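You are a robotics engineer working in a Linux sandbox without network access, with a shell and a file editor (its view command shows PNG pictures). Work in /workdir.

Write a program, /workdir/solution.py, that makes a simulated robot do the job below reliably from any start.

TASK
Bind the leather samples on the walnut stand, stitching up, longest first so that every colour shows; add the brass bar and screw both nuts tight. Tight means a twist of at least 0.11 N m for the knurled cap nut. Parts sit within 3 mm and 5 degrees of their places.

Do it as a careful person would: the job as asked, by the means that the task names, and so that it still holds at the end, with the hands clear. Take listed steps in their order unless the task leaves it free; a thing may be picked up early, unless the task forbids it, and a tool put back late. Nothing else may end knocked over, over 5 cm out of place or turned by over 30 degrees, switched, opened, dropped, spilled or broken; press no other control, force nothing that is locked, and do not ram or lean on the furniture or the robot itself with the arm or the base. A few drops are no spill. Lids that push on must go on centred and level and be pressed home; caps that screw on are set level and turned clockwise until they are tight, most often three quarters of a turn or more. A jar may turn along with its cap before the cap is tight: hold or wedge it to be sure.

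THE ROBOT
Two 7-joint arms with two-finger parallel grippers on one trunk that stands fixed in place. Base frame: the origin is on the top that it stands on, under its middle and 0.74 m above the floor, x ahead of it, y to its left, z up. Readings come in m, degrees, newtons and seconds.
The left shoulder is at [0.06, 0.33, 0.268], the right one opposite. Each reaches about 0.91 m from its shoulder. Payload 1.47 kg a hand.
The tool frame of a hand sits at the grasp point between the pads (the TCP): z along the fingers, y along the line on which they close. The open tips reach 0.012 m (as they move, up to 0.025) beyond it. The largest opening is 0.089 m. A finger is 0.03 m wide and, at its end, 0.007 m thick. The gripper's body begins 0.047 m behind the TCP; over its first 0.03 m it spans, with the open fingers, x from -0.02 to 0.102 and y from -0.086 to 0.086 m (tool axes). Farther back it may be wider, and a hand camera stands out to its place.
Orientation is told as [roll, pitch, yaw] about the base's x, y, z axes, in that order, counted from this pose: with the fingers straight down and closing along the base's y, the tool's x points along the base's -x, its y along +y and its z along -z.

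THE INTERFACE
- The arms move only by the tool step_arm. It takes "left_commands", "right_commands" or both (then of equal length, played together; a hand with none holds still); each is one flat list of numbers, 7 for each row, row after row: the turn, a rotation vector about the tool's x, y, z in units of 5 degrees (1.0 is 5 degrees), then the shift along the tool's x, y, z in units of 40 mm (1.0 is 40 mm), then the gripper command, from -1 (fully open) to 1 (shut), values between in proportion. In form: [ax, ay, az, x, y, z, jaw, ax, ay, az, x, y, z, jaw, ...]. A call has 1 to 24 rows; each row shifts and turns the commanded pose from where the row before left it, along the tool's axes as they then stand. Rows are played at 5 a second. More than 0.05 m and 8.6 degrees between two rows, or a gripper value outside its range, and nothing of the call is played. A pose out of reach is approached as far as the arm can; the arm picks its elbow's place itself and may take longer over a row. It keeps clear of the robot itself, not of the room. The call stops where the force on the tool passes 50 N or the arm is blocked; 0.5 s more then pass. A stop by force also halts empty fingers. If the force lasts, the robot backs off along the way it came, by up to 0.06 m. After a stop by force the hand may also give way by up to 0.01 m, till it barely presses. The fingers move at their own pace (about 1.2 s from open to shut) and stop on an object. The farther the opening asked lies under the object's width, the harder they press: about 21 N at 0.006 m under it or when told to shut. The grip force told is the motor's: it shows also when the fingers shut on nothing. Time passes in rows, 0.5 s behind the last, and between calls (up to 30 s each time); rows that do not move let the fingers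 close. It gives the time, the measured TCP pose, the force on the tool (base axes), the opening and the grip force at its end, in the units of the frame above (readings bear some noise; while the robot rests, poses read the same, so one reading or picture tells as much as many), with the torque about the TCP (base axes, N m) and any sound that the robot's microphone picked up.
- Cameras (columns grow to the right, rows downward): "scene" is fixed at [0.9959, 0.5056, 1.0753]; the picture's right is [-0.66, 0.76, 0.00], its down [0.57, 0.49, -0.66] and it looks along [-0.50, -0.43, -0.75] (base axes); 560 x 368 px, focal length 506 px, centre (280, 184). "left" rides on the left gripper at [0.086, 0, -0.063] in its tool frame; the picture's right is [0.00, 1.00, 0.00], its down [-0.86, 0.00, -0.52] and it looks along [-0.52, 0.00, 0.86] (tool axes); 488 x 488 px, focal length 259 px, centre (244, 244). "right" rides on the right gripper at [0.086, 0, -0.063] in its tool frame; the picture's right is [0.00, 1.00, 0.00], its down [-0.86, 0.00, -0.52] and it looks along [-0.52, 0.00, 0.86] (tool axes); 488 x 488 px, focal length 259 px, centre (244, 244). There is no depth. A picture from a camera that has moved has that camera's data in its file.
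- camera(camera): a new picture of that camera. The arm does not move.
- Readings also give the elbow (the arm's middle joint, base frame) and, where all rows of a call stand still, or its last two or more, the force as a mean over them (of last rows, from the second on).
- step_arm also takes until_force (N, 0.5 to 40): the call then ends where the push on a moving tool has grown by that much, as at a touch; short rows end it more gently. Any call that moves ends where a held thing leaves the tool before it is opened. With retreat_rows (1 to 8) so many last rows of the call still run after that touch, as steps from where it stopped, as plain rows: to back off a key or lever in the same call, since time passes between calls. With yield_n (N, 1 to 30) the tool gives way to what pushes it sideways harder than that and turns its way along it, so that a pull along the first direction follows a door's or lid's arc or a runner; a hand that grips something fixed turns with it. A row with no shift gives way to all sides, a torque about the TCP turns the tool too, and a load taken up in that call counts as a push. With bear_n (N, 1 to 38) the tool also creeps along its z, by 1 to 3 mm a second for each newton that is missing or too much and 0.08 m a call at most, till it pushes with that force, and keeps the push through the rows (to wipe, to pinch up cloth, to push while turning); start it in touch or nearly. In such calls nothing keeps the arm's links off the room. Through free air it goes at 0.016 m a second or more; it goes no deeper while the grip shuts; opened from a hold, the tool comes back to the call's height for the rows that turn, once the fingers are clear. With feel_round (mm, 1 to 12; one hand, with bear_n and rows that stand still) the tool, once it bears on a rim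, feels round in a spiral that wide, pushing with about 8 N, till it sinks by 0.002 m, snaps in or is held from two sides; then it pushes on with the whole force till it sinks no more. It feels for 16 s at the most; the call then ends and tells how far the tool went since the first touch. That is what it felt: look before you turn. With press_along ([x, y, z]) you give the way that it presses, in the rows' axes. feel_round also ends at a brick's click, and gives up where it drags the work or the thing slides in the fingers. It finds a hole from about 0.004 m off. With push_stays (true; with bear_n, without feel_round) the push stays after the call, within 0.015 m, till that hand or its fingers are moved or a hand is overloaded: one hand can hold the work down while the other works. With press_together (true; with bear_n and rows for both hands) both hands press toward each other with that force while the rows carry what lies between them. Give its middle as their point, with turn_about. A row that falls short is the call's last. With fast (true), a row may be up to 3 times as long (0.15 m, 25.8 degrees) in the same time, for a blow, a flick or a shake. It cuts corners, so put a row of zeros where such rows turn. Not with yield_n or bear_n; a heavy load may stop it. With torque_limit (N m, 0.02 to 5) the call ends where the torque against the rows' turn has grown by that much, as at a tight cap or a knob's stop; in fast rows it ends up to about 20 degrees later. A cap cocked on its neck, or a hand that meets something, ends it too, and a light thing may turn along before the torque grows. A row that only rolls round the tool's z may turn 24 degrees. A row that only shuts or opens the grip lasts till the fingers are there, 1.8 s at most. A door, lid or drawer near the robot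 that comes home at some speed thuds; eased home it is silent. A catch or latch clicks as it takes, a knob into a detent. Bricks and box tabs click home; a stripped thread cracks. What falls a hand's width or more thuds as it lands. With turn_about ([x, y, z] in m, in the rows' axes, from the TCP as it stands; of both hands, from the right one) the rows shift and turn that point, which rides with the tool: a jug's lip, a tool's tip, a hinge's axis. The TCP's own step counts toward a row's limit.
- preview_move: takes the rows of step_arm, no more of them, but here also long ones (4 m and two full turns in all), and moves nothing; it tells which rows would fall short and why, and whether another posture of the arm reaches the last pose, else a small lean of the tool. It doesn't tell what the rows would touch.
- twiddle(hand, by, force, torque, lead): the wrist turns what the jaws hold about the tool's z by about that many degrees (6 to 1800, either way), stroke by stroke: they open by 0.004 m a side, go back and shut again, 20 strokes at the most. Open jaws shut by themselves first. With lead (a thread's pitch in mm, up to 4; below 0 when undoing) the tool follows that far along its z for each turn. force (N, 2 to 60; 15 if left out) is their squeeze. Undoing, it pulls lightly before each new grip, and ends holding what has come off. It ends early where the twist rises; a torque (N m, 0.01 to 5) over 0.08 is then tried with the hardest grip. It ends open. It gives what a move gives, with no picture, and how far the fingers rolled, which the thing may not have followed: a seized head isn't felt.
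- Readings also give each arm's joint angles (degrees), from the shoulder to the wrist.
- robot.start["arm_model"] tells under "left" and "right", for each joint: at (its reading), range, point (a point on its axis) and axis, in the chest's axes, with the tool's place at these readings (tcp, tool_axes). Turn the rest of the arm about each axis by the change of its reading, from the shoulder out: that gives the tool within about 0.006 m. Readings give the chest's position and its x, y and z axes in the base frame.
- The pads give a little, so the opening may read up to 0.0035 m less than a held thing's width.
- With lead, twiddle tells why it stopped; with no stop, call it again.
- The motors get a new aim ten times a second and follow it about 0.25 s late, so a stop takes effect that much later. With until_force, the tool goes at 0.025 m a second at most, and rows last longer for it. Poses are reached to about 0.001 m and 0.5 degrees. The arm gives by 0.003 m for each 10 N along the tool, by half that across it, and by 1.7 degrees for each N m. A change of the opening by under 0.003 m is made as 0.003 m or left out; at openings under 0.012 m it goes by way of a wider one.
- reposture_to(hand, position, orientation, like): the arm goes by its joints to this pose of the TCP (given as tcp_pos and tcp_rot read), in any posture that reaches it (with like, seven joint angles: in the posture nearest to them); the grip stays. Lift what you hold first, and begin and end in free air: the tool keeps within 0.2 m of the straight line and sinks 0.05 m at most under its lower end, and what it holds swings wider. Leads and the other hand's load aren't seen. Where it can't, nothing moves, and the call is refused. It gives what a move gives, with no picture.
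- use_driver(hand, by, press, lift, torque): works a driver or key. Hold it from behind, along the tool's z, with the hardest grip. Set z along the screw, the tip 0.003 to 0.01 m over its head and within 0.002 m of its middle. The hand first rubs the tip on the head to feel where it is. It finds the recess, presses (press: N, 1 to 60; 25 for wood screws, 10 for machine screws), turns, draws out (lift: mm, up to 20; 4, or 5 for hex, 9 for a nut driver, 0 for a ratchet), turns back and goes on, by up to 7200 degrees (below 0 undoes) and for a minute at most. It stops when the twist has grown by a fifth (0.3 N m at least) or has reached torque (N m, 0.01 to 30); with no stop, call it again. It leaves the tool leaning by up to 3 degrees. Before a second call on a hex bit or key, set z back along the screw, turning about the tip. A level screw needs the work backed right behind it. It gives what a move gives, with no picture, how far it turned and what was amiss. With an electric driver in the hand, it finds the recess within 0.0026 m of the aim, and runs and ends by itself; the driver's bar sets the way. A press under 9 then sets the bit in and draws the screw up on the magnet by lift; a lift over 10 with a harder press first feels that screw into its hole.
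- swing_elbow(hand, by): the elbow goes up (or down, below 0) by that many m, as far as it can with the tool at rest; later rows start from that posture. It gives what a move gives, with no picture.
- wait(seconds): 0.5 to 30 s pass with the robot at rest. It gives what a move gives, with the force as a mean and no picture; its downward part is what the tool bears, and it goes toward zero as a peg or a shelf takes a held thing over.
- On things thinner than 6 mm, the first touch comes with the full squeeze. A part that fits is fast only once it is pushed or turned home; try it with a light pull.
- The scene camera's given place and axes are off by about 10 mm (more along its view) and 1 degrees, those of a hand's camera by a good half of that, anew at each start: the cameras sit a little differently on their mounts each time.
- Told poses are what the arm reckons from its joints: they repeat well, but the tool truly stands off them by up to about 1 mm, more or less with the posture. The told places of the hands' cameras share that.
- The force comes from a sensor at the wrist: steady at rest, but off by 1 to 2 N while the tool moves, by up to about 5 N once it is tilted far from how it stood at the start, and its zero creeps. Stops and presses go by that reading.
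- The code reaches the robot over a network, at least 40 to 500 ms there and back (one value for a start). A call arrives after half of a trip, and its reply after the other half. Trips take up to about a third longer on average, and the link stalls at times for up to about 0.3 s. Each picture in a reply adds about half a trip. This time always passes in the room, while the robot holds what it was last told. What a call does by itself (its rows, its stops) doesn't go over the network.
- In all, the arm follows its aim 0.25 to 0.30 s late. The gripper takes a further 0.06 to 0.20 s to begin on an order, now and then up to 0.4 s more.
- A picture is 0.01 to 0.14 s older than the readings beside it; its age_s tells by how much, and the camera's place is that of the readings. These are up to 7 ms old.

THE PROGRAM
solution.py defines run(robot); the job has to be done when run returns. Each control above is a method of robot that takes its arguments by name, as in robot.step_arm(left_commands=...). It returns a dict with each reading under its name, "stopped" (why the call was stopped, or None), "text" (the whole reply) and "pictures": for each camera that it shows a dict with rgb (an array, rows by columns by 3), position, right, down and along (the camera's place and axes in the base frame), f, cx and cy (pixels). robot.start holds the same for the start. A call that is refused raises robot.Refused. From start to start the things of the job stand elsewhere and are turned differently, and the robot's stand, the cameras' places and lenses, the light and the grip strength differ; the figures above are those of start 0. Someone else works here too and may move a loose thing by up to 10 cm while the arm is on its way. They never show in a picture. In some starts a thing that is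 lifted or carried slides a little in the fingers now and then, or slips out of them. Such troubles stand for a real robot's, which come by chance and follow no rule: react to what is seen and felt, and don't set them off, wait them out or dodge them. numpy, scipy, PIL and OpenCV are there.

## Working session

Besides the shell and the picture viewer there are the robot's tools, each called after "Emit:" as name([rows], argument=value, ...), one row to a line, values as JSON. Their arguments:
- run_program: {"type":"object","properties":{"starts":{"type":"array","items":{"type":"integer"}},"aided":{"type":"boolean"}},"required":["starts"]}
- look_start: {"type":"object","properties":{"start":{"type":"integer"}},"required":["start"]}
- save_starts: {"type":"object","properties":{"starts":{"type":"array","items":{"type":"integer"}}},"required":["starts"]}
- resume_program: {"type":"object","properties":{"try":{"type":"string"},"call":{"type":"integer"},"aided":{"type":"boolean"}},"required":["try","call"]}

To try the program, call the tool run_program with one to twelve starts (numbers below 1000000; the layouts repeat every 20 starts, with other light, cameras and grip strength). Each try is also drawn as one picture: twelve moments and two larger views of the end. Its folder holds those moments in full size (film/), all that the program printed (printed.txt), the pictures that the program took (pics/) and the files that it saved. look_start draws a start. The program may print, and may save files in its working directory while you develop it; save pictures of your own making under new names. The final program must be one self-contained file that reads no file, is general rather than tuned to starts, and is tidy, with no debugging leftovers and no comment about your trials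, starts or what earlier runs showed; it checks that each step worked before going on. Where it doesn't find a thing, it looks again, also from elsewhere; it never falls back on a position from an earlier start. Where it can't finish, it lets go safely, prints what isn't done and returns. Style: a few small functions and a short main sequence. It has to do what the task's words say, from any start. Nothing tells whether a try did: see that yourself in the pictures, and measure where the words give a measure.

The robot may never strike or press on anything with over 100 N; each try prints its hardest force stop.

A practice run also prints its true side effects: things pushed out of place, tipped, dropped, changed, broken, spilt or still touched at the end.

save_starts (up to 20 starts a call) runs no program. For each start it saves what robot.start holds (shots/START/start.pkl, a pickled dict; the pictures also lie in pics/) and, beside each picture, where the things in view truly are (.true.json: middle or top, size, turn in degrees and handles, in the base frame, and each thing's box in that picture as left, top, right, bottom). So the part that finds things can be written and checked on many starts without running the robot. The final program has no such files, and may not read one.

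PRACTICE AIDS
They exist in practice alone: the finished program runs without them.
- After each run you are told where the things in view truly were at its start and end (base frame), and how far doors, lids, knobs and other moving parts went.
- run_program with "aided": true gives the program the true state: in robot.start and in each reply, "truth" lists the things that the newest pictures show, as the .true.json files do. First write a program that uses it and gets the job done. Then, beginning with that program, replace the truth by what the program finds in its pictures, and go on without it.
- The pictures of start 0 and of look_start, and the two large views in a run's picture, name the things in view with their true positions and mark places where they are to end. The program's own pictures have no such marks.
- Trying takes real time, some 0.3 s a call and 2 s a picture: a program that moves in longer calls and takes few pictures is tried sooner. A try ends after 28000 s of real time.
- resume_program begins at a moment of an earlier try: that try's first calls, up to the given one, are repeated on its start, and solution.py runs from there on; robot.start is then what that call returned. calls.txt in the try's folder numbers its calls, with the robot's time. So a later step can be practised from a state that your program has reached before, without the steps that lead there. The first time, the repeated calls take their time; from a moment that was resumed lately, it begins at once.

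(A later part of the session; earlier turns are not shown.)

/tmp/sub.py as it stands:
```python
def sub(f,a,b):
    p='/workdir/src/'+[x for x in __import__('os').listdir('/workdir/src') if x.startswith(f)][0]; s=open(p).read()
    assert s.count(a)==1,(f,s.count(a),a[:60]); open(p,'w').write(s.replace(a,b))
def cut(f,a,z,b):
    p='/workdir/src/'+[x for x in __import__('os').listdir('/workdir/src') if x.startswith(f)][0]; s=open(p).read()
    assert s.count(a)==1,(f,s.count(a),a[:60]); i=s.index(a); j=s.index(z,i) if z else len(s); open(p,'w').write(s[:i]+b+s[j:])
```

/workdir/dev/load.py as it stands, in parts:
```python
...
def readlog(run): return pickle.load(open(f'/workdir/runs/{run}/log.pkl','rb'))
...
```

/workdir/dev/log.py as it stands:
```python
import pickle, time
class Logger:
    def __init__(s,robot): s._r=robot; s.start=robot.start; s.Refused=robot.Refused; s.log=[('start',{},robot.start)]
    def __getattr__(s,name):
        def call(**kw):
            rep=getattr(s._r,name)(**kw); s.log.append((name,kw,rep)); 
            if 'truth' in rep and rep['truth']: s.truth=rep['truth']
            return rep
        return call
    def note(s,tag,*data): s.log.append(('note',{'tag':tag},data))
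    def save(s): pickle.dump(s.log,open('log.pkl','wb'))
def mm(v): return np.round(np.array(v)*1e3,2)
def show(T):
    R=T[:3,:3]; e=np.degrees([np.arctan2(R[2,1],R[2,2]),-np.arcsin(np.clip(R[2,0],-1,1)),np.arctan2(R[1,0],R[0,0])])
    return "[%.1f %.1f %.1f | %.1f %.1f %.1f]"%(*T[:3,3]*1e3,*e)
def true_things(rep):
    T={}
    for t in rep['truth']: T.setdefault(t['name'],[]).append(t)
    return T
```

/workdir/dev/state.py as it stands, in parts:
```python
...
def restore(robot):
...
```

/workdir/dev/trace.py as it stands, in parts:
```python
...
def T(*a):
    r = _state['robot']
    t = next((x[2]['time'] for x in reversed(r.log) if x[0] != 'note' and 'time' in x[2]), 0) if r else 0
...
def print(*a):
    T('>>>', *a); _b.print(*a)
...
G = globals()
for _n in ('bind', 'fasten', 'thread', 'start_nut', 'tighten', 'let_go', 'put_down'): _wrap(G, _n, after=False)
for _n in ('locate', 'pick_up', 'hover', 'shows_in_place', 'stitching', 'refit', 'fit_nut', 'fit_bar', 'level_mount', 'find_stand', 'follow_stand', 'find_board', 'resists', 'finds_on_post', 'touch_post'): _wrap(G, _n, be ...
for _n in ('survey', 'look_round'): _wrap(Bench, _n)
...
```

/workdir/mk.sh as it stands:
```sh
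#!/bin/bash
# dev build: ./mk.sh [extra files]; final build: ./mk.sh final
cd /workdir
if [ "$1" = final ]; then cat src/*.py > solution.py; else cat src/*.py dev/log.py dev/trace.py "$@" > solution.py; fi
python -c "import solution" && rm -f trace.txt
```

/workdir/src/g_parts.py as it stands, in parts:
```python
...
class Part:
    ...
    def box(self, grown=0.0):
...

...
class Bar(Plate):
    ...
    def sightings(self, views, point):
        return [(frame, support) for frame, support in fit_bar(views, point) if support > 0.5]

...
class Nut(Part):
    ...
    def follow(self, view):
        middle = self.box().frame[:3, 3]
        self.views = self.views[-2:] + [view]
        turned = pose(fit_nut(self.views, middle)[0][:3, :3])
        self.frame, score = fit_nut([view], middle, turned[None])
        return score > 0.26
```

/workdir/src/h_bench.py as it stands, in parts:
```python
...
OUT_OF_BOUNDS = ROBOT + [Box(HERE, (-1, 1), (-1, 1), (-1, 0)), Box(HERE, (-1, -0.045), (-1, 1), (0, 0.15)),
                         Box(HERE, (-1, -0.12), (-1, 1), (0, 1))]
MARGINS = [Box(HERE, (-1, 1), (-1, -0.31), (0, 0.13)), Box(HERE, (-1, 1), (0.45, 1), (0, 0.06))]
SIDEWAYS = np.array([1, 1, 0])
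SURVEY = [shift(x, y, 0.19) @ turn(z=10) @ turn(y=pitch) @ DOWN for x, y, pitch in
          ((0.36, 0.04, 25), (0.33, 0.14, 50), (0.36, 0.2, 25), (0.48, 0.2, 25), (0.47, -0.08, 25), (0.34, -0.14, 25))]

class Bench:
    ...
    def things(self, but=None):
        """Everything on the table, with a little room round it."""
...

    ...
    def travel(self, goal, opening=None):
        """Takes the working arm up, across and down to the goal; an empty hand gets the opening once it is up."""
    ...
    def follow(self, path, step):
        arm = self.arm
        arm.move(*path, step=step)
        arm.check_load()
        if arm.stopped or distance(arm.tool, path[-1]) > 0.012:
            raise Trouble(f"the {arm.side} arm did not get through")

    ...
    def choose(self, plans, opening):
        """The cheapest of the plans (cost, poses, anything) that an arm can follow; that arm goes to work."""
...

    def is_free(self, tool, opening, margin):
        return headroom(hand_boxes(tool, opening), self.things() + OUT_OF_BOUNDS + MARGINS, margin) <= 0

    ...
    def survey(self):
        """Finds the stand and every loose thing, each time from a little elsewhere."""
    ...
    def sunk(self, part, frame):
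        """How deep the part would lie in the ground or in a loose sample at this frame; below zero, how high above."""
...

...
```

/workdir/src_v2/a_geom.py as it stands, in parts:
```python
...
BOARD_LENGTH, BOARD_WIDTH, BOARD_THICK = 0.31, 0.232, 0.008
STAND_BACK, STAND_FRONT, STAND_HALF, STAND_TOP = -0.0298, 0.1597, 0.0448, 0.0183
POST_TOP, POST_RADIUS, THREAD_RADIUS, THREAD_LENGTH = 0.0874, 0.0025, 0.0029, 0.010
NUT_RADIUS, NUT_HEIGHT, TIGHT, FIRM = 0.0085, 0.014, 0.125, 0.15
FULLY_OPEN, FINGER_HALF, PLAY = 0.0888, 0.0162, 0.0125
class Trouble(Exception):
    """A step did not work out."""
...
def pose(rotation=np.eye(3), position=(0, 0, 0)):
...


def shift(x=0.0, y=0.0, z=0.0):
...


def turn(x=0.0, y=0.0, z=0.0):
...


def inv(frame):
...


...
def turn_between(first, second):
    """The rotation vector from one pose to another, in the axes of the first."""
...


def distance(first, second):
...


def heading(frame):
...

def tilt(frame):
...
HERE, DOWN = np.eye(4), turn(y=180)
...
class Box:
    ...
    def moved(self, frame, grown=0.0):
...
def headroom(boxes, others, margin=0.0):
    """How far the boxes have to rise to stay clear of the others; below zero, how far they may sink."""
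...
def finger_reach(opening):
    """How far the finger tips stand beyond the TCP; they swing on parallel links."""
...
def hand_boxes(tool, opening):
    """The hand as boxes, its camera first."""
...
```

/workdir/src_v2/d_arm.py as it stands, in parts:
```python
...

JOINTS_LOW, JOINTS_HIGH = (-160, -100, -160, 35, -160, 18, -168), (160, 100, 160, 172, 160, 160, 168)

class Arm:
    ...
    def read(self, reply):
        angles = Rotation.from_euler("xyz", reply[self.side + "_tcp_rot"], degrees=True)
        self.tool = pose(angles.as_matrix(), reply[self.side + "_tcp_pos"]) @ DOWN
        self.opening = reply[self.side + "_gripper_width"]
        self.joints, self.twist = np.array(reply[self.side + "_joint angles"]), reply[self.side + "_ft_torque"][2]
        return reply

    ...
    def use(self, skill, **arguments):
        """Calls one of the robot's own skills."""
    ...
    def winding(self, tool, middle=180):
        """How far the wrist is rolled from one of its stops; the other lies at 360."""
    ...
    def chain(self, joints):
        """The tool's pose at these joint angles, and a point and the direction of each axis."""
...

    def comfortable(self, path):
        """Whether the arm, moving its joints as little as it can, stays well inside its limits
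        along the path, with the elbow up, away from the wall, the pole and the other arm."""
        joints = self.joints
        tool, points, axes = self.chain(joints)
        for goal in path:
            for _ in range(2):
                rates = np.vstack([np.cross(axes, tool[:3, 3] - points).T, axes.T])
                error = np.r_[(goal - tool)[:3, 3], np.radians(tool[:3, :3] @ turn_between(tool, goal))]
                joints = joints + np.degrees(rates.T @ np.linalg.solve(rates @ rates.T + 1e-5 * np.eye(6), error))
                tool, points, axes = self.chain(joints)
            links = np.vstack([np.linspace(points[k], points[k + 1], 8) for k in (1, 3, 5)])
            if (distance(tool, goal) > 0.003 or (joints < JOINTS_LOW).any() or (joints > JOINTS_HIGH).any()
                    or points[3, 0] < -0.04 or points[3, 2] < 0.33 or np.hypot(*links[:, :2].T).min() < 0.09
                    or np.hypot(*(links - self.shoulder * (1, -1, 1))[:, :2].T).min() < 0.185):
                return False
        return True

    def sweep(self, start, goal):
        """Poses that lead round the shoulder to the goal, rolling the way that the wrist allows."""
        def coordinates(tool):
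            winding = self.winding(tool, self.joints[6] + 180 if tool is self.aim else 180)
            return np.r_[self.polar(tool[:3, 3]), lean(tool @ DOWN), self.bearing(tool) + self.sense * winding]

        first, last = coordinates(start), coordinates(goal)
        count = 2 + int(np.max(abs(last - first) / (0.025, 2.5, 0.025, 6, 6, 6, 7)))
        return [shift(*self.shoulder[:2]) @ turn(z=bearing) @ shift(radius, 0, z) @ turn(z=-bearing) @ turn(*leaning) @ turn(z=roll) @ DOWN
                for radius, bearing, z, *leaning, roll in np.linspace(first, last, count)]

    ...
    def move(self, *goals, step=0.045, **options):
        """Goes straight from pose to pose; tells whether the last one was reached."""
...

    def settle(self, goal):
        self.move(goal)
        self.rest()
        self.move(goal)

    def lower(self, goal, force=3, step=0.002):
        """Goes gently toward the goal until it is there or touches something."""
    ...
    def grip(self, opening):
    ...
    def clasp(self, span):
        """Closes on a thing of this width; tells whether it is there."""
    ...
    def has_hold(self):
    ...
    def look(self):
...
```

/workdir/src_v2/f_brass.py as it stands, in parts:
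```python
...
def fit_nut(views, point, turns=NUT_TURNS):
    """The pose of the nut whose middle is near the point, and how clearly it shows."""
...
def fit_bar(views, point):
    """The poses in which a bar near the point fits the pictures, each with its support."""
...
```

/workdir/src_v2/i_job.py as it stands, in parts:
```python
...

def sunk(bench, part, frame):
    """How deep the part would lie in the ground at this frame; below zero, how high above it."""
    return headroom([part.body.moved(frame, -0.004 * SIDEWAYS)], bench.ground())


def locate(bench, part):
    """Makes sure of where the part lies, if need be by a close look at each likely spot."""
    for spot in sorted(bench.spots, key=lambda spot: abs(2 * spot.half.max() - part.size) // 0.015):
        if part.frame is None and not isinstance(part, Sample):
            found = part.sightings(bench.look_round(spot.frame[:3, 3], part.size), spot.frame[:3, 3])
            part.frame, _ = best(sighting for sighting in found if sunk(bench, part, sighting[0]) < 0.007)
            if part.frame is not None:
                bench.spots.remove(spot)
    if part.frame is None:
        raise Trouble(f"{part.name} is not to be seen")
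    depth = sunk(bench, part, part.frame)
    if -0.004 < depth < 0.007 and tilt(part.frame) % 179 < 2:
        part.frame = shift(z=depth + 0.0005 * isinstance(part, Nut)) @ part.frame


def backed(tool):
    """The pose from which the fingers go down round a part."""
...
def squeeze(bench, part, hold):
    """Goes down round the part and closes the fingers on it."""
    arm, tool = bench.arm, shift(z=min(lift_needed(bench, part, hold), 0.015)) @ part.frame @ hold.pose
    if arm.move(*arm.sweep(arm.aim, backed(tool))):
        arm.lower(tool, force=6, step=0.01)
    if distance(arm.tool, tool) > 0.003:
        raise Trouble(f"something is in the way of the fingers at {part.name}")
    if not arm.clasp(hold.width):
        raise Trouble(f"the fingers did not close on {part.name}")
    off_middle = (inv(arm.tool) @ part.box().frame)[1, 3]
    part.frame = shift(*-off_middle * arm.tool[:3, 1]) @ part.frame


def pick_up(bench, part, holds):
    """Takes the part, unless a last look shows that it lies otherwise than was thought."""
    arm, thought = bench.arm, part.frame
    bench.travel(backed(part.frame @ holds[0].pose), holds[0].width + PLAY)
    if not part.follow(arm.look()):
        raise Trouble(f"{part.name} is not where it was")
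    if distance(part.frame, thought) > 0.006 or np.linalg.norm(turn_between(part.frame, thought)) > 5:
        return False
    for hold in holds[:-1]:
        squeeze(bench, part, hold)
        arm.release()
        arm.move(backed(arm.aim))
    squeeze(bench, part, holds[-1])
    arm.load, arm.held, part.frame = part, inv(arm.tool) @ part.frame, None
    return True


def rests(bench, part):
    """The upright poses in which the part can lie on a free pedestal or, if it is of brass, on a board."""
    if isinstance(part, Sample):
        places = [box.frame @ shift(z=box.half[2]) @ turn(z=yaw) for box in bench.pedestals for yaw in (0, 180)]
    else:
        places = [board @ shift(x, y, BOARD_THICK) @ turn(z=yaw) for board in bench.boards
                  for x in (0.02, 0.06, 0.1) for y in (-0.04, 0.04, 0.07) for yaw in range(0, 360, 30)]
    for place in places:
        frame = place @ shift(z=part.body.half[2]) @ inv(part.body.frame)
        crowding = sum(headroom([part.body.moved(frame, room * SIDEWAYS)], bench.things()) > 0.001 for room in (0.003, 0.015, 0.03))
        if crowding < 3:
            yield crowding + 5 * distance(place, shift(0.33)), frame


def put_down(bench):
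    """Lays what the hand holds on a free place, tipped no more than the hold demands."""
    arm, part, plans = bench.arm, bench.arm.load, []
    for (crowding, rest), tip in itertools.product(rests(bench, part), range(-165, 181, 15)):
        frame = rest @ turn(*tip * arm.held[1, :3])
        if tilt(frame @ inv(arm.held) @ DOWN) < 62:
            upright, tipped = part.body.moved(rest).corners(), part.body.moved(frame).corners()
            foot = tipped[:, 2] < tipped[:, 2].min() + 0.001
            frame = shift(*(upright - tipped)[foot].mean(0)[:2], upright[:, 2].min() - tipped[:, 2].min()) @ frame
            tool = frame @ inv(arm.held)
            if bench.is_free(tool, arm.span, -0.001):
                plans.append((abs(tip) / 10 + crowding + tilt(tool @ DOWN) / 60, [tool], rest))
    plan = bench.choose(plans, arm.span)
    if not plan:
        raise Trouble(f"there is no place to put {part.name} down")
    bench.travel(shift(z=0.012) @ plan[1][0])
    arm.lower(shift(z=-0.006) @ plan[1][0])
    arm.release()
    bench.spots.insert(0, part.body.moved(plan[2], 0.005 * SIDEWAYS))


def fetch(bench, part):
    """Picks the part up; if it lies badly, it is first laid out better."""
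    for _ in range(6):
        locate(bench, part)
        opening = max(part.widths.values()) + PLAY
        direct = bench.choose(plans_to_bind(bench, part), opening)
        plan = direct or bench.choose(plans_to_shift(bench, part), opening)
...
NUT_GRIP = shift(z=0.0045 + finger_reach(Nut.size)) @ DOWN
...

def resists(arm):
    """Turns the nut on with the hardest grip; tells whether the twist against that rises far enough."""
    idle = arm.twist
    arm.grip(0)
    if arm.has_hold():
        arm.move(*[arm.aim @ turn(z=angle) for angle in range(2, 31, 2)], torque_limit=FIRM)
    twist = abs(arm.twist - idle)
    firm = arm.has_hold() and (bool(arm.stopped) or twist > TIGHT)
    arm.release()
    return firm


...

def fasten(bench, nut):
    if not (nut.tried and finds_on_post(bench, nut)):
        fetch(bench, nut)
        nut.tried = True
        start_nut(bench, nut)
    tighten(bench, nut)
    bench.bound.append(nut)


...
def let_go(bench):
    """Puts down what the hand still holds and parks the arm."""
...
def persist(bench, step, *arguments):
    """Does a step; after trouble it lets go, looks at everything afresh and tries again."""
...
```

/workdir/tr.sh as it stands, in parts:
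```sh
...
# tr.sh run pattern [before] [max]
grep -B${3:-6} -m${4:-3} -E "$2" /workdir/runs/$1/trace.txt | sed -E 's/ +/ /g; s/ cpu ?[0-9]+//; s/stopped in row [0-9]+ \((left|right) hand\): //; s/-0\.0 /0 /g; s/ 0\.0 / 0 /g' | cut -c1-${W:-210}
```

```bash
cd /workdir && cat > /tmp/e3.py <<'EOF'
exec(open('/tmp/sub.py').read())
# survey
sub('h_','''          ((0.36, 0.04, 25), (0.33, 0.14, 50), (0.36, 0.2, 25), (0.48, 0.2, 25), (0.47, -0.08, 25), (0.34, -0.14, 25))]''',
'''          ((0.36, 0.04, 25), (0.33, 0.14, 50), (0.36, 0.2, 25), (0.48, 0.2, 25), (0.47, -0.08, 25), (0.34, -0.14, 25), (0.28, -0.13, 28))]''')
# elbow
sub('d_','''        self.opening = reply[self.side + "_gripper_width"]
''','''        self.opening, self.elbow = reply[self.side + "_gripper_width"], reply[self.side + "_elbow"]
''')
cut('d_','    def comfortable(self, path):','    def sweep(','''    def postures(self, path):
        """Along the path: how far the tool falls short, the joint angles and a point on each axis, as the arm moves them least."""
        joints = self.joints
        tool, points, axes = self.chain(joints)
        for goal in path:
            for _ in range(2):
                rates = np.vstack([np.cross(axes, tool[:3, 3] - points).T, axes.T])
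                error = np.r_[(goal - tool)[:3, 3], np.radians(tool[:3, :3] @ turn_between(tool, goal))]
                joints = joints + np.degrees(rates.T @ np.linalg.solve(rates @ rates.T + 1e-5 * np.eye(6), error))
                tool, points, axes = self.chain(joints)
            yield distance(tool, goal), joints, points

    def comfortable(self, path):
        """Whether the arm stays well inside its limits along the path, with the elbow up and clear of the pole and the other arm."""
        for short, joints, points in self.postures(path):
            links = np.vstack([np.linspace(points[k], points[k + 1], 8) for k in (1, 3, 5)])
            if (short > 0.003 or (joints < JOINTS_LOW).any() or (joints > JOINTS_HIGH).any()
                    or points[3, 0] < WALL or points[3, 2] < 0.33 or np.hypot(*links[:, :2].T).min() < 0.09
                    or np.hypot(*(links - self.shoulder * (1, -1, 1))[:, :2].T).min() < 0.185):
                return False
        return True

''')
sub('d_','''    def settle(self, goal):''','''    def glide(self, path, step=0.045):
        """Like move, but raises the elbow on the way wherever it would come near the wall."""
        near = [points[3, 0] < WALL + 0.08 for _, _, points in self.postures(path)]
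        first = near.index(True) if any(near) else len(path)
        if first and not self.move(*path[:first], step=step):
            return False
        if first == len(path):
            return True
        self.raise_elbow()
        return self.move(path[first], step=step) and self.glide(path[first + 1:], step)

    def raise_elbow(self):
        self.use("swing_elbow", by=0.1)
        if self.elbow[0] < WALL + 0.05:
            raise Trouble(f"the {self.side} elbow is too near the wall")

    def settle(self, goal):''')
sub('d_','JOINTS_LOW, JOINTS_HIGH = ','WALL = -0.12\nJOINTS_LOW, JOINTS_HIGH = ')
sub('h_','Box(HERE, (-1, -0.12), (-1, 1), (0, 1))]','Box(HERE, (-1, WALL), (-1, 1), (0, 1))]')
sub('h_','        arm.move(*path, step=step)\n','        arm.glide(path, step)\n')
sub('i_','    if arm.move(*arm.sweep(arm.aim, backed(tool))):','    if arm.glide(arm.sweep(arm.aim, backed(tool))):')
# sunk moved to the bench
cut('i_','def sunk(bench, part, frame):','def locate','')
sub('i_','sunk(bench, part, sighting[0])','bench.sunk(part, sighting[0])')
sub('i_','sunk(bench, part, part.frame)','bench.sunk(part, part.frame)')
sub('i_','''    for spot in sorted(bench.spots, key=lambda spot: abs(2 * spot.half.max() - part.size) // 0.015):''',
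'''    for spot in sorted(bench.spots, key=lambda spot: (spot.frame[2, 3] > 0.035, abs(2 * spot.half.max() - part.size) // 0.015)):''')
sub('g_','fit_bar(views, point) if support > 0.5]','fit_bar(views, point) if support > (0.65 if frame[2, 3] > 0.035 else 0.5)]')
# nut orientation
sub('g_','''        turned = pose(fit_nut(self.views, middle)[0][:3, :3])
        self.frame, score = fit_nut([view], middle, turned[None])''','''        fresh, _ = fit_nut(self.views, middle)
        turned = self.frame if tilt(inv(self.frame) @ fresh) < 25 else fresh
        self.frame, score = fit_nut([view], middle, pose(turned[:3, :3])[None])''')
sub('i_','''    if not part.follow(arm.look()):
''','''    if not part.follow(arm.look()):
        part.frame = None
''')
# put down
cut('i_','def rests(bench, part):','def put_down','''def crowding(bench, part, frame):
    """How closely things stand round the part at this frame, from 0 (nothing near) to 3 (no room)."""
    return sum(headroom([part.body.moved(frame, room * SIDEWAYS)], bench.things(part)) > 0.001 for room in (0.003, 0.015, 0.03))


def rests(bench, part):
    """The upright poses in which the part can lie on a free pedestal or, if it is of brass, on a board."""
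    if isinstance(part, Sample):
        places = [box.frame @ shift(z=box.half[2]) @ turn(z=yaw) for box in bench.pedestals for yaw in (0, 180)]
    else:
        places = [board @ shift(x, y, BOARD_THICK) @ turn(z=yaw) for board in bench.boards
                  for x in (0.02, 0.06, 0.1) for y in (-0.04, 0.04, 0.07) for yaw in range(0, 360, 30)]
    for place in places:
        frame = place @ shift(z=part.body.half[2]) @ inv(part.body.frame)
        if (crowded := crowding(bench, part, frame)) < 3:
            yield crowded + 5 * distance(place, shift(0.33)), frame


''')
sub('i_','for (crowding, rest), tip in','for (cost, rest), tip in')
sub('i_','abs(tip) / 10 + crowding + ','cost + abs(tip) / 10 + ')
sub('i_','''    bench.spots.insert(0, part.body.moved(plan[2], 0.005 * SIDEWAYS))
''','''    if isinstance(part, Sample):
        part.frame = plan[2]
    else:
        bench.spots.insert(0, part.body.moved(plan[2], 0.005 * SIDEWAYS))


def plans_to_drag(bench, part):
    """Straight ways along which the shut fingers can slide the part; the more room at the end, the cheaper."""
    def depth(frame, grown):
        return headroom([part.body.moved(frame, grown * SIDEWAYS)], bench.things(part) + OUT_OF_BOUNDS + MARGINS)

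    middle, wedged = part.box().frame, max(0, depth(part.frame, -0.003))
    flat = shift(*middle[:2, 3]) @ turn(z=heading(middle)) @ inv(part.body.frame)
    for bearing in heading(middle) + np.arange(0, 360, 15):
        for reach in np.arange(0.01, 0.17, 0.01):
            way = shift(*reach * turn(z=bearing)[:2, 0])
            if depth(way @ part.frame, -0.003) > wedged + 0.002 or (way @ part.box().frame)[0, 3] > 0.44:
                break
            end = shift(z=depth(way @ flat, 0.006 - part.body.half)) @ way @ flat
            cost = crowding(bench, part, end) + 6 * abs(reach - 0.05)
            for yaw in heading(middle) + np.arange(0, 360, 90):
                tool = shift(*middle[:3, 3]) @ shift(z=part.body.half[2] + finger_reach(0)) @ turn(z=yaw) @ DOWN
                if reach > 0.015 and all(bench.is_free(place @ tool, 0, 0, but=part) for place in (HERE, way)):
                    yield cost, [tool, way @ tool], None


def drag(bench, part):
    """Slides a part that the fingers cannot get round to where there is more room, and looks for it anew."""
    plan = bench.choose(list(plans_to_drag(bench, part)), 0.001)
    if not plan:
        raise Trouble(f"{part.name} is out of reach")
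    arm, (start, end) = bench.arm, plan[1]
    bench.travel(shift(z=0.02) @ start, 0.001)
    arm.lower(shift(z=-0.005) @ start, step=0.005)
    arm.move(shift(*(end - start)[:3, 3]) @ arm.aim, step=0.005, bear_n=4)
    arm.move(shift(z=0.03) @ arm.aim)
    part.frame = None
    bench.survey()
''')
sub('h_','''    def is_free(self, tool, opening, margin):
        return headroom(hand_boxes(tool, opening), self.things() + ''','''    def is_free(self, tool, opening, margin, but=None):
        return headroom(hand_boxes(tool, opening), self.things(but) + ''')
sub('i_','''        if not plan:
            raise Trouble(f"{part.name} is out of reach")
        if pick_up(bench, part, plan[2]):''','''        if not plan:
            drag(bench, part)
        elif pick_up(bench, part, plan[2]):''')
# strokes
cut('i_','def resists(arm):','def fasten','''def stroke(arm, nut, goal):
    """Grips the nut and turns it toward the goal; tells whether the twist against that rose far enough."""
    idle, start = arm.twist, arm.tool
    if not arm.clasp(nut.size):
        raise Trouble(f"{nut.name} fell off its post")
    arm.move(goal, torque_limit=FIRM)
    nut.turned += turn_between(start, arm.tool)[2]
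    return arm.has_hold() and ("torque" in (arm.stopped or "") or abs(arm.twist - idle) > TIGHT)


def tighten(bench, nut):
    """Runs the nut down stroke by stroke, until it has twice in a row resisted with more than the twist asked for."""
    arm, seat, firm = bench.arm, nut.seat(bench.stand, NUT_GRIP), 0
    middle = pose(seat[:3, :3], arm.tool[:3, 3]) @ turn(z=arm.sense * (arm.winding(seat) - 75))
    for _ in range(45):
        firm = firm + 1 if stroke(arm, nut, middle @ turn(z=STROKE / 2)) else 0
        arm.grip(nut.size + 0.009)
        arm.load = None
        if firm == 2:
            break
        if arm.elbow[0] < WALL + 0.1:
            arm.raise_elbow()
        middle = middle @ shift(z=min(THREAD_PITCH * STROKE / 360, (middle - seat)[2, 3]))
        arm.move(middle @ turn(z=-STROKE / 2))
    else:
        raise Trouble(f"{nut.name} does not get tight")
    if nut.turned < 900:
        arm.use("twiddle", by=-nut.turned - 360, lead=-1000 * THREAD_PITCH)
        arm.load = nut
        raise Trouble(f"{nut.name} jams high on its post")


''')
sub('a_','THREAD_RADIUS, THREAD_LENGTH = 0.0874, 0.0025, 0.0029, 0.010','THREAD_RADIUS, THREAD_LENGTH, THREAD_PITCH = 0.0874, 0.0025, 0.0029, 0.010, 0.001')
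sub('a_','NUT_RADIUS, NUT_HEIGHT, TIGHT, FIRM = 0.0085, 0.014, 0.125, 0.15','NUT_RADIUS, NUT_HEIGHT, STROKE, TIGHT, FIRM = 0.0085, 0.014, 100, 0.125, 0.15')
EOF
python /tmp/e3.py && sed -i "s/'resists', /'stroke', /; s/'let_go', 'put_down')/'let_go', 'put_down', 'drag')/" dev/trace.py && ./mk.sh && grep -E "torque|twist" runs/021_start3/trace.txt | grep stopped | cut -c1-200 | head -3; grep -n -E "fasten|tighten|start_nut" runs/021_start11/trace.txt | cut -c1-100 | head -5;  grep -n -E ">>>|NONE|bind" runs/021_start9/trace.txt | cut -c1-130 | head -14
```

```text
[ 131.1 #79 cpu   22]     stopped right stopped in row 5 (right hand): the force on the tool changed by as muc [242.7 55.2 41.5 | 179.8 -0.1 177.9] goal [242.5 55.2 36.7 | -180.0 -0.1 178.0] twist -0.
[ 181.2 #111 cpu   23]     stopped left stopped in row 4 (left hand): the force on the tool changed by as much [235.2 55.2 45.1 | 179.8 0.2 178.1] goal [235.3 55.3 39.4 | 179.7 -0.0 177.8] twist -0.01
[ 205.2 #131 cpu   24]     stopped left stopped in row 8 (left hand): the force on the tool changed by as much [220.3 -62.4 35.0 | 179.6 -15.2 174.3] goal [219.3 -62.3 28.5 | 179.8 -15.2 174.3] twist 
304:[ 689.2 #479 cpu   37] fasten . the first nut
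343:[ 792.0 #548 cpu   50] start_nut . the first nut
351:[ 811.9 #563 cpu   50] tighten . the first nut
378:[ 902.3 #610 cpu   51] fasten . the first nut
384:[ 932.6 #624 cpu   51] tighten . the first nut
34:[  85.1 #60 cpu   21] bind . sample 1 @[166.2 245.2 20.4 | 0.0 -0.0 0.0]
51:[ 132.8 #86 cpu   22] bind . sample 2 @[121.1 -77.9 20.4 | 0.0 -0.0 2.1]
69:[ 181.4 #117 cpu   22] bind . sample 3 @[126.0 -242.5 18.4 | 0.0 -0.0 2.4]
71:[ 181.4 #117 cpu   22]   choose 3 -> left NONE
81:[ 201.9 #133 cpu   23] >>> Trouble: sample 3 is not to be seen.
112:[ 248.9 #166 cpu   26] bind . sample 3 @[126.1 -78.0 20.3 | -0.0 -0.0 2.2]
121:[ 265.2 #177 cpu   27] >>> Trouble: sample 3 slipped out of the fingers.
152:[ 308.3 #209 cpu   30] bind . sample 3 @[291.7 -12.3 17.0 | 20.8 -0.1 2.0]
161:[ 329.4 #222 cpu   30]   choose 0 -> left NONE
162:[ 329.4 #222 cpu   31]   choose 0 -> left NONE
163:[ 329.4 #222 cpu   31] >>> Trouble: sample 3 is out of reach.
195:[ 372.5 #254 cpu   32] bind . sample 3 @[291.6 -12.4 16.7 | 20.8 -0.1 1.9]
205:[ 399.9 #271 cpu   33]   choose 0 -> right NONE
206:[ 399.9 #271 cpu   33]   choose 0 -> right NONE
```

```bash
cd /workdir && python - <<'EOF'
import sys; sys.path.insert(0,'/workdir')
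from dev.load import *
for n,kw,r in readlog('021_start3'):
    if n=='step_arm' and 'torque_limit' in kw: print(r['stopped'])
EOF
python dev/state.py 021_start11 563 && cat > dev/x3.py <<'EOF'
def experiment(robot):
    b = restore(robot); nut = b.parts[11]; b.arm.load = nut; b.arm.span = nut.size; nut.tried = True
    b.refit_stand  # stand as calibrated
    _st = stroke
    def st(arm, nut, goal):
        r = _st(arm, nut, goal); T('   turned', round(nut.turned), 'twist', arm.twist, 'elbow', mm(arm.elbow), np.round(arm.joints), show(arm.tool), arm.stopped); return r
    G['stroke'] = st
    tighten(b, nut); b.bound.append(nut)
    let_go(b); b.survey()
    persist(b, fasten, b.parts[12]); let_go(b)
EOF
./mk.sh dev/st.py dev/x3.py
```

```text
stopped in row 3 (left hand): the torque grew by the amount asked; the commanded pose is now the measured one
stopped in row 14 (right hand): the torque grew by the amount asked; the commanded pose is now the measured one
11 right {'left': -1.0, 'right': 0.8198198198198198}
```

Emit:
resume_program(try="021_start11", call=563, aided=true)

```text
start 11: the program ran to its end; ended at 1361 s after 282 calls; force stops 0; side effects: none; picture: runs/025_start11/film.png
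truly, at the start (base frame, m): walnut sample stand middle [0.231, 0.046, 0.044], turned 87.0 degrees; black leather sample middle [0.228, 0.245, 0.019], turned 90.0 degrees; red leather sample middle [0.229, -0.074, 0.019], turned 94.0 degrees; blue leather sample middle [0.236, -0.238, 0.019], turned 94.0 degrees; brown leather sample middle [0.211, 0.163, 0.019], turned 90.0 degrees; green leather sample middle [0.219, -0.157, 0.019], turned 94.0 degrees; orange leather sample middle [0.383, -0.145, 0.019], turned 94.0 degrees; grey leather sample middle [0.375, 0.163, 0.019], turned 90.0 degrees; yellow leather sample middle [0.398, -0.226, 0.019], turned 94.0 degrees; pink leather sample middle [0.39, -0.062, 0.019], turned 94.0 degrees; cream leather sample middle [0.388, 0.245, 0.019], turned 90.0 degrees; brass binding bar middle [0.177, 0.347, 0.012], turned -178.0 degrees; knurled cap nut middle [0.019, 0.188, 0.007], turned 101.0 degrees; knurled cap nut middle [0.419, 0.324, 0.015], turned 160.0 degrees; short divider middle [0.391, -0.328, 0.025], turned -180.0 degrees; short divider middle [0.391, -0.37, 0.025], turned -180.0 degrees
truly, at the end (base frame, m): walnut sample stand middle [0.229, 0.046, 0.044], turned 87.0 degrees; black leather sample middle [0.227, 0.046, 0.022], turned 87.0 degrees; red leather sample middle [0.221, 0.047, 0.026], turned 87.0 degrees; blue leather sample middle [0.215, 0.047, 0.031], turned 87.0 degrees; brown leather sample middle [0.21, 0.047, 0.036], turned 87.0 degrees; green leather sample middle [0.204, 0.047, 0.041], turned 87.0 degrees; orange leather sample middle [0.199, 0.048, 0.046], turned 88.0 degrees; grey leather sample middle [0.193, 0.048, 0.051], turned 88.0 degrees; yellow leather sample middle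 [0.188, 0.047, 0.056], turned 87.0 degrees; pink leather sample middle [0.182, 0.047, 0.061], turned 87.0 degrees; cream leather sample middle [0.178, 0.048, 0.066], turned 87.0 degrees; brass binding bar middle [0.164, 0.049, 0.073], turned 87.0 degrees; knurled cap nut middle [0.164, 0.031, 0.084], turned -108.0 degrees; knurled cap nut middle [0.165, 0.067, 0.084], turned -127.0 degrees; long divider middle [0.416, -0.62, 0.025], turned 90.0 degrees; letter a type middle [0.287, 0.523, 0.02], turned 90.0 degrees
```

```bash
cd /workdir && grep -E "turned|swing|>>>" runs/025_start11/trace.txt | sed -E 's/ +/ /g' | cut -c1-170 | awk 'NR<=4 || NR%4==0 || /swing|>>>|torque/' | head -40; python dev/state.py 021_start9 177 && cat > dev/x4.py <<'EOF'
def experiment(robot):
    b = restore(robot); s = b.samples[2]; s.frame = None
    let_go(b); b.survey()
    persist(b, bind, s); let_go(b)
EOF
./mk.sh dev/st.py dev/x4.py
```

```text
[ 814.7 #2 cpu 1] turned 48 twist 0.02 elbow [ 2.9 -296. 558. ] [ 13. -14. 61. 145. 18. 44. -68.] [165.0 30.1 113.3 | -179.9 0.4 128.7] None
[ 823.5 #6 cpu 1] turned 149 twist 0.02 elbow [ -1. -295.9 557.1] [ 12. -15. 62. 145. 19. 44. -69.] [165.4 29.4 113.3 | 179.9 0.3 128.7] None
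[ 832.2 #10 cpu 1] turned 249 twist 0.02 elbow [ 2.1 -296.3 558. ] [ 13. -14. 61. 145. 18. 44. -69.] [165.3 29.9 113.1 | -180.0 0.5 128.8] None
[ 841.2 #14 cpu 1] turned 349 twist 0.02 elbow [ 2. -297.1 557.9] [ 13. -15. 61. 145. 18. 44. -69.] [165.4 29.7 113.2 | -180.0 0.3 128.7] None
[ 875.9 #30 cpu 1] turned 750 twist 0.01 elbow [ 3. -297. 558.1] [ 14. -14. 60. 146. 18. 43. -69.] [165.1 30.0 111.9 | 179.9 0.0 128.7] None
[ 913.2 #46 cpu 1] turned 1151 twist 0.0 elbow [ 7. -297. 559.1] [ 15. -14. 60. 146. 17. 43. -68.] [165.0 30.0 110.0 | 179.8 0.4 128.7] None
[ 948.2 #62 cpu 1] turned 1552 twist 0.02 elbow [ 12. -298.1 559.8] [ 17. -13. 58. 146. 16. 42. -66.] [165.2 29.5 109.4 | 179.9 0.3 128.5] None
[ 983.5 #78 cpu 1] turned 1952 twist -0.02 elbow [ 23. -299.3 562. ] [ 21. -11. 54. 146. 12. 41. -65.] [165.2 29.5 105.9 | 180.0 0.5 129.1] None
[1012.5 #94 cpu 1] turned 2181 twist -0.1 elbow [ 40. -303.1 563.9] [ 35. -8. 39. 146. 8. 40. -147.] [165.2 31.0 106.1 | 179.9 -0.1 -145.1] stopped in row 3 (right hand):
[1161.9 #193 cpu 8] turned 341 twist 0.0 elbow [ -3.9 395. 550.9] [ 54. -28. 15. 163. 10. 44. -162.] [165.3 66.2 111.8 | 179.9 0.2 136.9] None
[1198.2 #209 cpu 8] turned 741 twist 0.0 elbow [ -4. 394.9 551. ] [ 54. -27. 16. 163. 10. 44. -162.] [165.1 66.5 110.8 | 179.8 0.2 136.7] None
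[1236.3 #225 cpu 8] turned 1142 twist 0.01 elbow [ -2. 392.1 551.8] [ 54. -27. 16. 163. 10. 43. -162.] [165.1 66.3 108.5 | 179.7 0.0 136.6] None
[1272.9 #241 cpu 8] turned 1542 twist 0.01 elbow [ -3.2 391.8 552.2] [ 54. -27. 16. 163. 10. 43. -163.] [165.2 66.5 108.5 | 180.0 0.1 136.9] None
[1312.0 #257 cpu 8] turned 1942 twist 0.0 elbow [ 1. 392.2 553. ] [ 55. -26. 15. 163. 9. 43. -162.] [165.4 66.4 106.4 | 179.9 0.0 136.7] None
[1339.7 #271 cpu 8] use swing_elbow {'by': 0.1} -> None None [165.1 66.4 106.4 | 179.9 0.2 -158.4] 25.9
2 left {'left': -0.013513513513513375, 'right': -1.0}
```

Emit:
resume_program(try="021_start9", call=177, aided=true)

```text
start 9: the program ran to its end; ended at 757 s after 379 calls; force stops 0; side effects: card blue is still touched; picture: runs/026_start9/film.png
truly, at the start (base frame, m): walnut sample stand middle [0.312, 0.046, 0.044], turned 91.0 degrees; black leather sample middle [0.228, 0.245, 0.019], turned 90.0 degrees; red leather sample middle [0.177, -0.076, 0.019], turned 92.0 degrees; blue leather sample middle [0.178, -0.24, 0.019], turned 92.0 degrees; brown leather sample middle [0.211, 0.163, 0.019], turned 90.0 degrees; green leather sample middle [0.164, -0.158, 0.019], turned 92.0 degrees; orange leather sample middle [0.328, -0.152, 0.019], turned 92.0 degrees; grey leather sample middle [0.375, 0.163, 0.019], turned 90.0 degrees; yellow leather sample middle [0.34, -0.234, 0.019], turned 92.0 degrees; pink leather sample middle [0.339, -0.07, 0.019], turned 92.0 degrees; cream leather sample middle [0.388, 0.245, 0.019], turned 90.0 degrees; brass binding bar middle [0.174, 0.363, 0.011], turned 168.0 degrees; knurled cap nut middle [0.47, 0.244, 0.007], turned -68.0 degrees; knurled cap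 nut middle [0.48, 0.2, 0.007], turned -19.0 degrees; short divider middle [0.391, -0.328, 0.025], turned -180.0 degrees; short divider middle [0.391, -0.37, 0.025], turned -180.0 degrees
truly, at the end (base frame, m): walnut sample stand middle [0.312, 0.046, 0.044], turned 91.0 degrees; black leather sample middle [0.309, 0.046, 0.022], turned 91.0 degrees; red leather sample middle [0.303, 0.046, 0.027], turned 91.0 degrees; blue leather sample middle [0.387, -0.01, 0.015], turned 92.0 degrees; brown leather sample middle [0.212, 0.163, 0.019], turned 90.0 degrees; green leather sample middle [0.164, -0.159, 0.019], turned 92.0 degrees; orange leather sample middle [0.328, -0.154, 0.019], turned 92.0 degrees; grey leather sample middle [0.375, 0.163, 0.019], turned 90.0 degrees; yellow leather sample middle [0.34, -0.235, 0.019], turned 92.0 degrees; pink leather sample middle [0.339, -0.071, 0.019], turned 92.0 degrees; cream leather sample middle [0.389, 0.245, 0.019], turned 90.0 degrees; brass binding bar middle [0.174, 0.363, 0.011], turned 168.0 degrees; knurled cap nut middle [0.47, 0.244, 0.007], turned -68.0 degrees; knurled cap nut middle [0.48, 0.2, 0.007], turned -19.0 degrees; sample board middle [0.254, -0.156, 0.008], turned 92.0 degrees; sample board middle [0.296, 0.245, 0.008], turned 90.0 degrees
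Trouble: the fingers did not close on sample 3.
Trouble: the fingers did not close on sample 3.
Trouble: the fingers did not close on sample 3.
Trouble: the fingers did not close on sample 3.
Trouble: the fingers did not close on sample 3.
Trouble: the fingers did not close on sample 3.
e "solution.py", line 1509, in g
    r = f(*a, **k)
  File "solution.py", line 1330, in bind
    fetch(bench, plate)
    ~~~~~^^^^^^^^^^^^^^
  File "solution.py", line 1277, in fetch
    elif pick_up(bench, part, plan[2]):
         ~~~~~~~^^^^^^^^^^^^^^^^^^^^^^
  File "solution.py", line 1509, in g
    r = f(*a, **k)
  File "solution.py", line 1187, in pick_up
    squeeze(bench, part, holds[-1])
    ~~~~~~~^^^^^^^^^^^^^^^^^^^^^^^^
  File "solution.py", line 1169, in squeeze
    raise Trouble(f"the fingers did not close on {part.name}")
<run_path>.Trouble: the fingers did not close on sample 3
```

```bash
cd /workdir && grep -E "turned|stroke" runs/025_start11/trace.txt | grep -v False | sed -E 's/ +/ /g' | cut -c1-200 | grep -B1 -A1 -E "True|row" | cut -c1-175; grep -vE "refit|sample (4|5|6|7|8|9|10) @|spot|picture" runs/026_start9/trace.txt | sed -E 's/ +/ /g; s/ cpu ?[0-9]+//' | cut -c1-190 | head -42
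```

```text
[1000.7 #86 cpu 1] turned 2152 twist 0.05 elbow [ 21.9 -300.1 562. ] [ 21. -11. 53. 146. 13. 41. -65.] [165.2 29.7 107.2 | -179.9 0.0 128.9] None
[1007.5 #90 cpu 1] stroke -> True the first nut
[1007.5 #90 cpu 1] turned 2166 twist -0.05 elbow [ 37. -305. 564.] [ 34. -9. 40. 146. 8. 40. -147.] [164.7 30.5 107.5 | 179.9 0.2 -145.6] stopped in row 3 (right hand): the to
[1012.5 #94 cpu 1] stroke -> True the first nut
[1012.5 #94 cpu 1] turned 2181 twist -0.1 elbow [ 40. -303.1 563.9] [ 35. -8. 39. 146. 8. 40. -147.] [165.2 31.0 106.1 | 179.9 -0.1 -145.1] stopped in row 3 (right hand): the 
[1135.2 #181 cpu 7] turned 41 twist 0.0 elbow [ -5.9 393.9 551. ] [ 53. -28. 16. 163. 11. 44. -163.] [165.1 66.4 112.2 | 179.9 0.0 136.8] None
--
[1329.7 #265 cpu 8] turned 2142 twist -0.01 elbow [ 1.9 394.2 553. ] [ 56. -26. 14. 164. 9. 42. -161.] [165.2 66.5 106.4 | 179.9 0.2 136.8] None
[1337.2 #269 cpu 8] stroke -> True the second nut
[1337.2 #269 cpu 8] turned 2177 twist -0.12 elbow [-26.9 380.1 548. ] [ 44. -28. 27. 163. 18. 44. -104.] [165.2 66.2 106.6 | 179.9 0.1 -158.7] stopped in row 5 (left hand): th
[1343.7 #274 cpu 8] stroke -> True the second nut
[1343.7 #274 cpu 8] turned 2180 twist -0.12 elbow [ -6. 387.9 552. ] [ 52. -27. 18. 163. 12. 43. -66.] [165.2 66.0 106.9 | 179.9 0.1 -125.5] stopped in row 2 (left hand): the 
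[ 265.2 #0] let_go .
[ 267.5 #2] park .
[ 277.7 #6] survey .
[ 312.0 #36] follow_stand -> ([247.5 45.2 0.1 | -0.0 0.0 1.2], 0.707)
[ 312.0 #36] sample 3 @[393.1 -9.9 18.8 | -25.4 0.1 -178.1]
[ 312.0 #36] survey -> None
[ 312.0 #36] bind . sample 3 @[393.1 -9.9 18.8 | -25.4 0.1 -178.1]
[ 312.0 #36] locate -> None sample 3 @[393.1 -9.9 18.8 | -25.4 0.1 -178.1]
[ 312.0 #36] choose 0 -> left NONE
[ 312.0 #36] choose 0 -> left NONE
[ 312.0 #36] drag . sample 3 @[393.1 -9.9 18.8 | -25.4 0.1 -178.1]
[ 312.0 #37] choose 87 -> left 3.00 [342.1 -10.5 43.4 | 180.0 0.0 -178.1] [292.1 -12.1 43.4 | 180.0 0.0 -178.1]
[ 322.5 #41] stopped left stopped in row 5 (left hand): the force on the tool changed by as much [342.3 -10.5 44.5 | -179.9 0.0 -178.2] goal [342.1 -10.5 38.4 | 180.0 0.0 -178.1] twist -0.01
[ 326.1 #43] survey .
[ 354.0 #72] follow_stand -> ([247.5 45.1 0.1 | -0.0 0.0 1.3], 0.716)
[ 354.0 #72] sample 3 @[242.6 -15.2 18.4 | 24.4 0.1 1.7]
[ 354.0 #72] survey -> None
[ 354.0 #72] locate -> None sample 3 @[242.6 -15.2 18.4 | 24.4 0.1 1.7]
[ 354.0 #72] choose 0 -> left NONE
[ 354.0 #72] choose 0 -> left NONE
[ 354.0 #72] drag . sample 3 @[242.6 -15.2 18.4 | 24.4 0.1 1.7]
[ 354.0 #73] choose 103 -> left 3.00 [293.5 -12.7 43.1 | 180.0 0.0 -178.3] [343.5 -11.3 43.1 | 180.0 0.0 -178.3]
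[ 365.1 #77] stopped left stopped in row 6 (left hand): the force on the tool changed by as much [292.9 -13.4 43.1 | -179.7 0.1 -178.6] goal [293.5 -12.7 38.1 | 180.0 0.0 -178.3] twist 0.02
[ 368.7 #79] survey .
[ 397.4 #109] follow_stand -> ([247.5 45.1 0.1 | -0.0 0.0 1.2], 0.707)
[ 397.4 #109] sample 3 @[291.9 -13.7 17.6 | 24.8 -0.7 1.6]
[ 397.4 #109] survey -> None
[ 397.4 #109] locate -> None sample 3 @[291.9 -13.7 17.6 | 24.8 -0.7 1.6]
[ 397.4 #109] choose 0 -> left NONE
[ 397.4 #109] choose 0 -> left NONE
[ 397.4 #109] drag . sample 3 @[291.9 -13.7 17.6 | 24.8 -0.7 1.6]
[ 397.4 #110] choose 87 -> left 3.00 [342.9 -11.2 42.9 | 180.0 0.0 -178.4] [392.8 -9.8 42.9 | 180.0 0.0 -178.4]
[ 408.5 #114] stopped left stopped in row 6 (left hand): the force on the tool changed by as much [343.2 -11.4 44.0 | 179.7 -0.3 -178.3] goal [342.9 -11.2 37.9 | 180.0 0.0 -178.4] twist 0.0
[ 412.2 #116] survey .
[ 439.4 #144] follow_stand -> ([247.5 45.2 0.1 | -0.0 0.0 1.2], 0.752)
[ 439.4 #144] sample 3 @[341.0 -13.1 17.8 | 26.1 0.7 1.8]
[ 439.4 #144] survey -> None
[ 439.4 #144] locate -> None sample 3 @[341.0 -13.1 17.8 | 26.1 0.7 1.8]
[ 439.4 #144] choose 0 -> left NONE
[ 439.4 #145] choose 6 -> left 5.12 [442.2 -17.4 31.7 | 150.3 -27.4 -163.9]
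[ 450.0 #150] stitching -> 25.752
[ 454.3 #153] >>> Trouble: the fingers did not close on sample 3.
```

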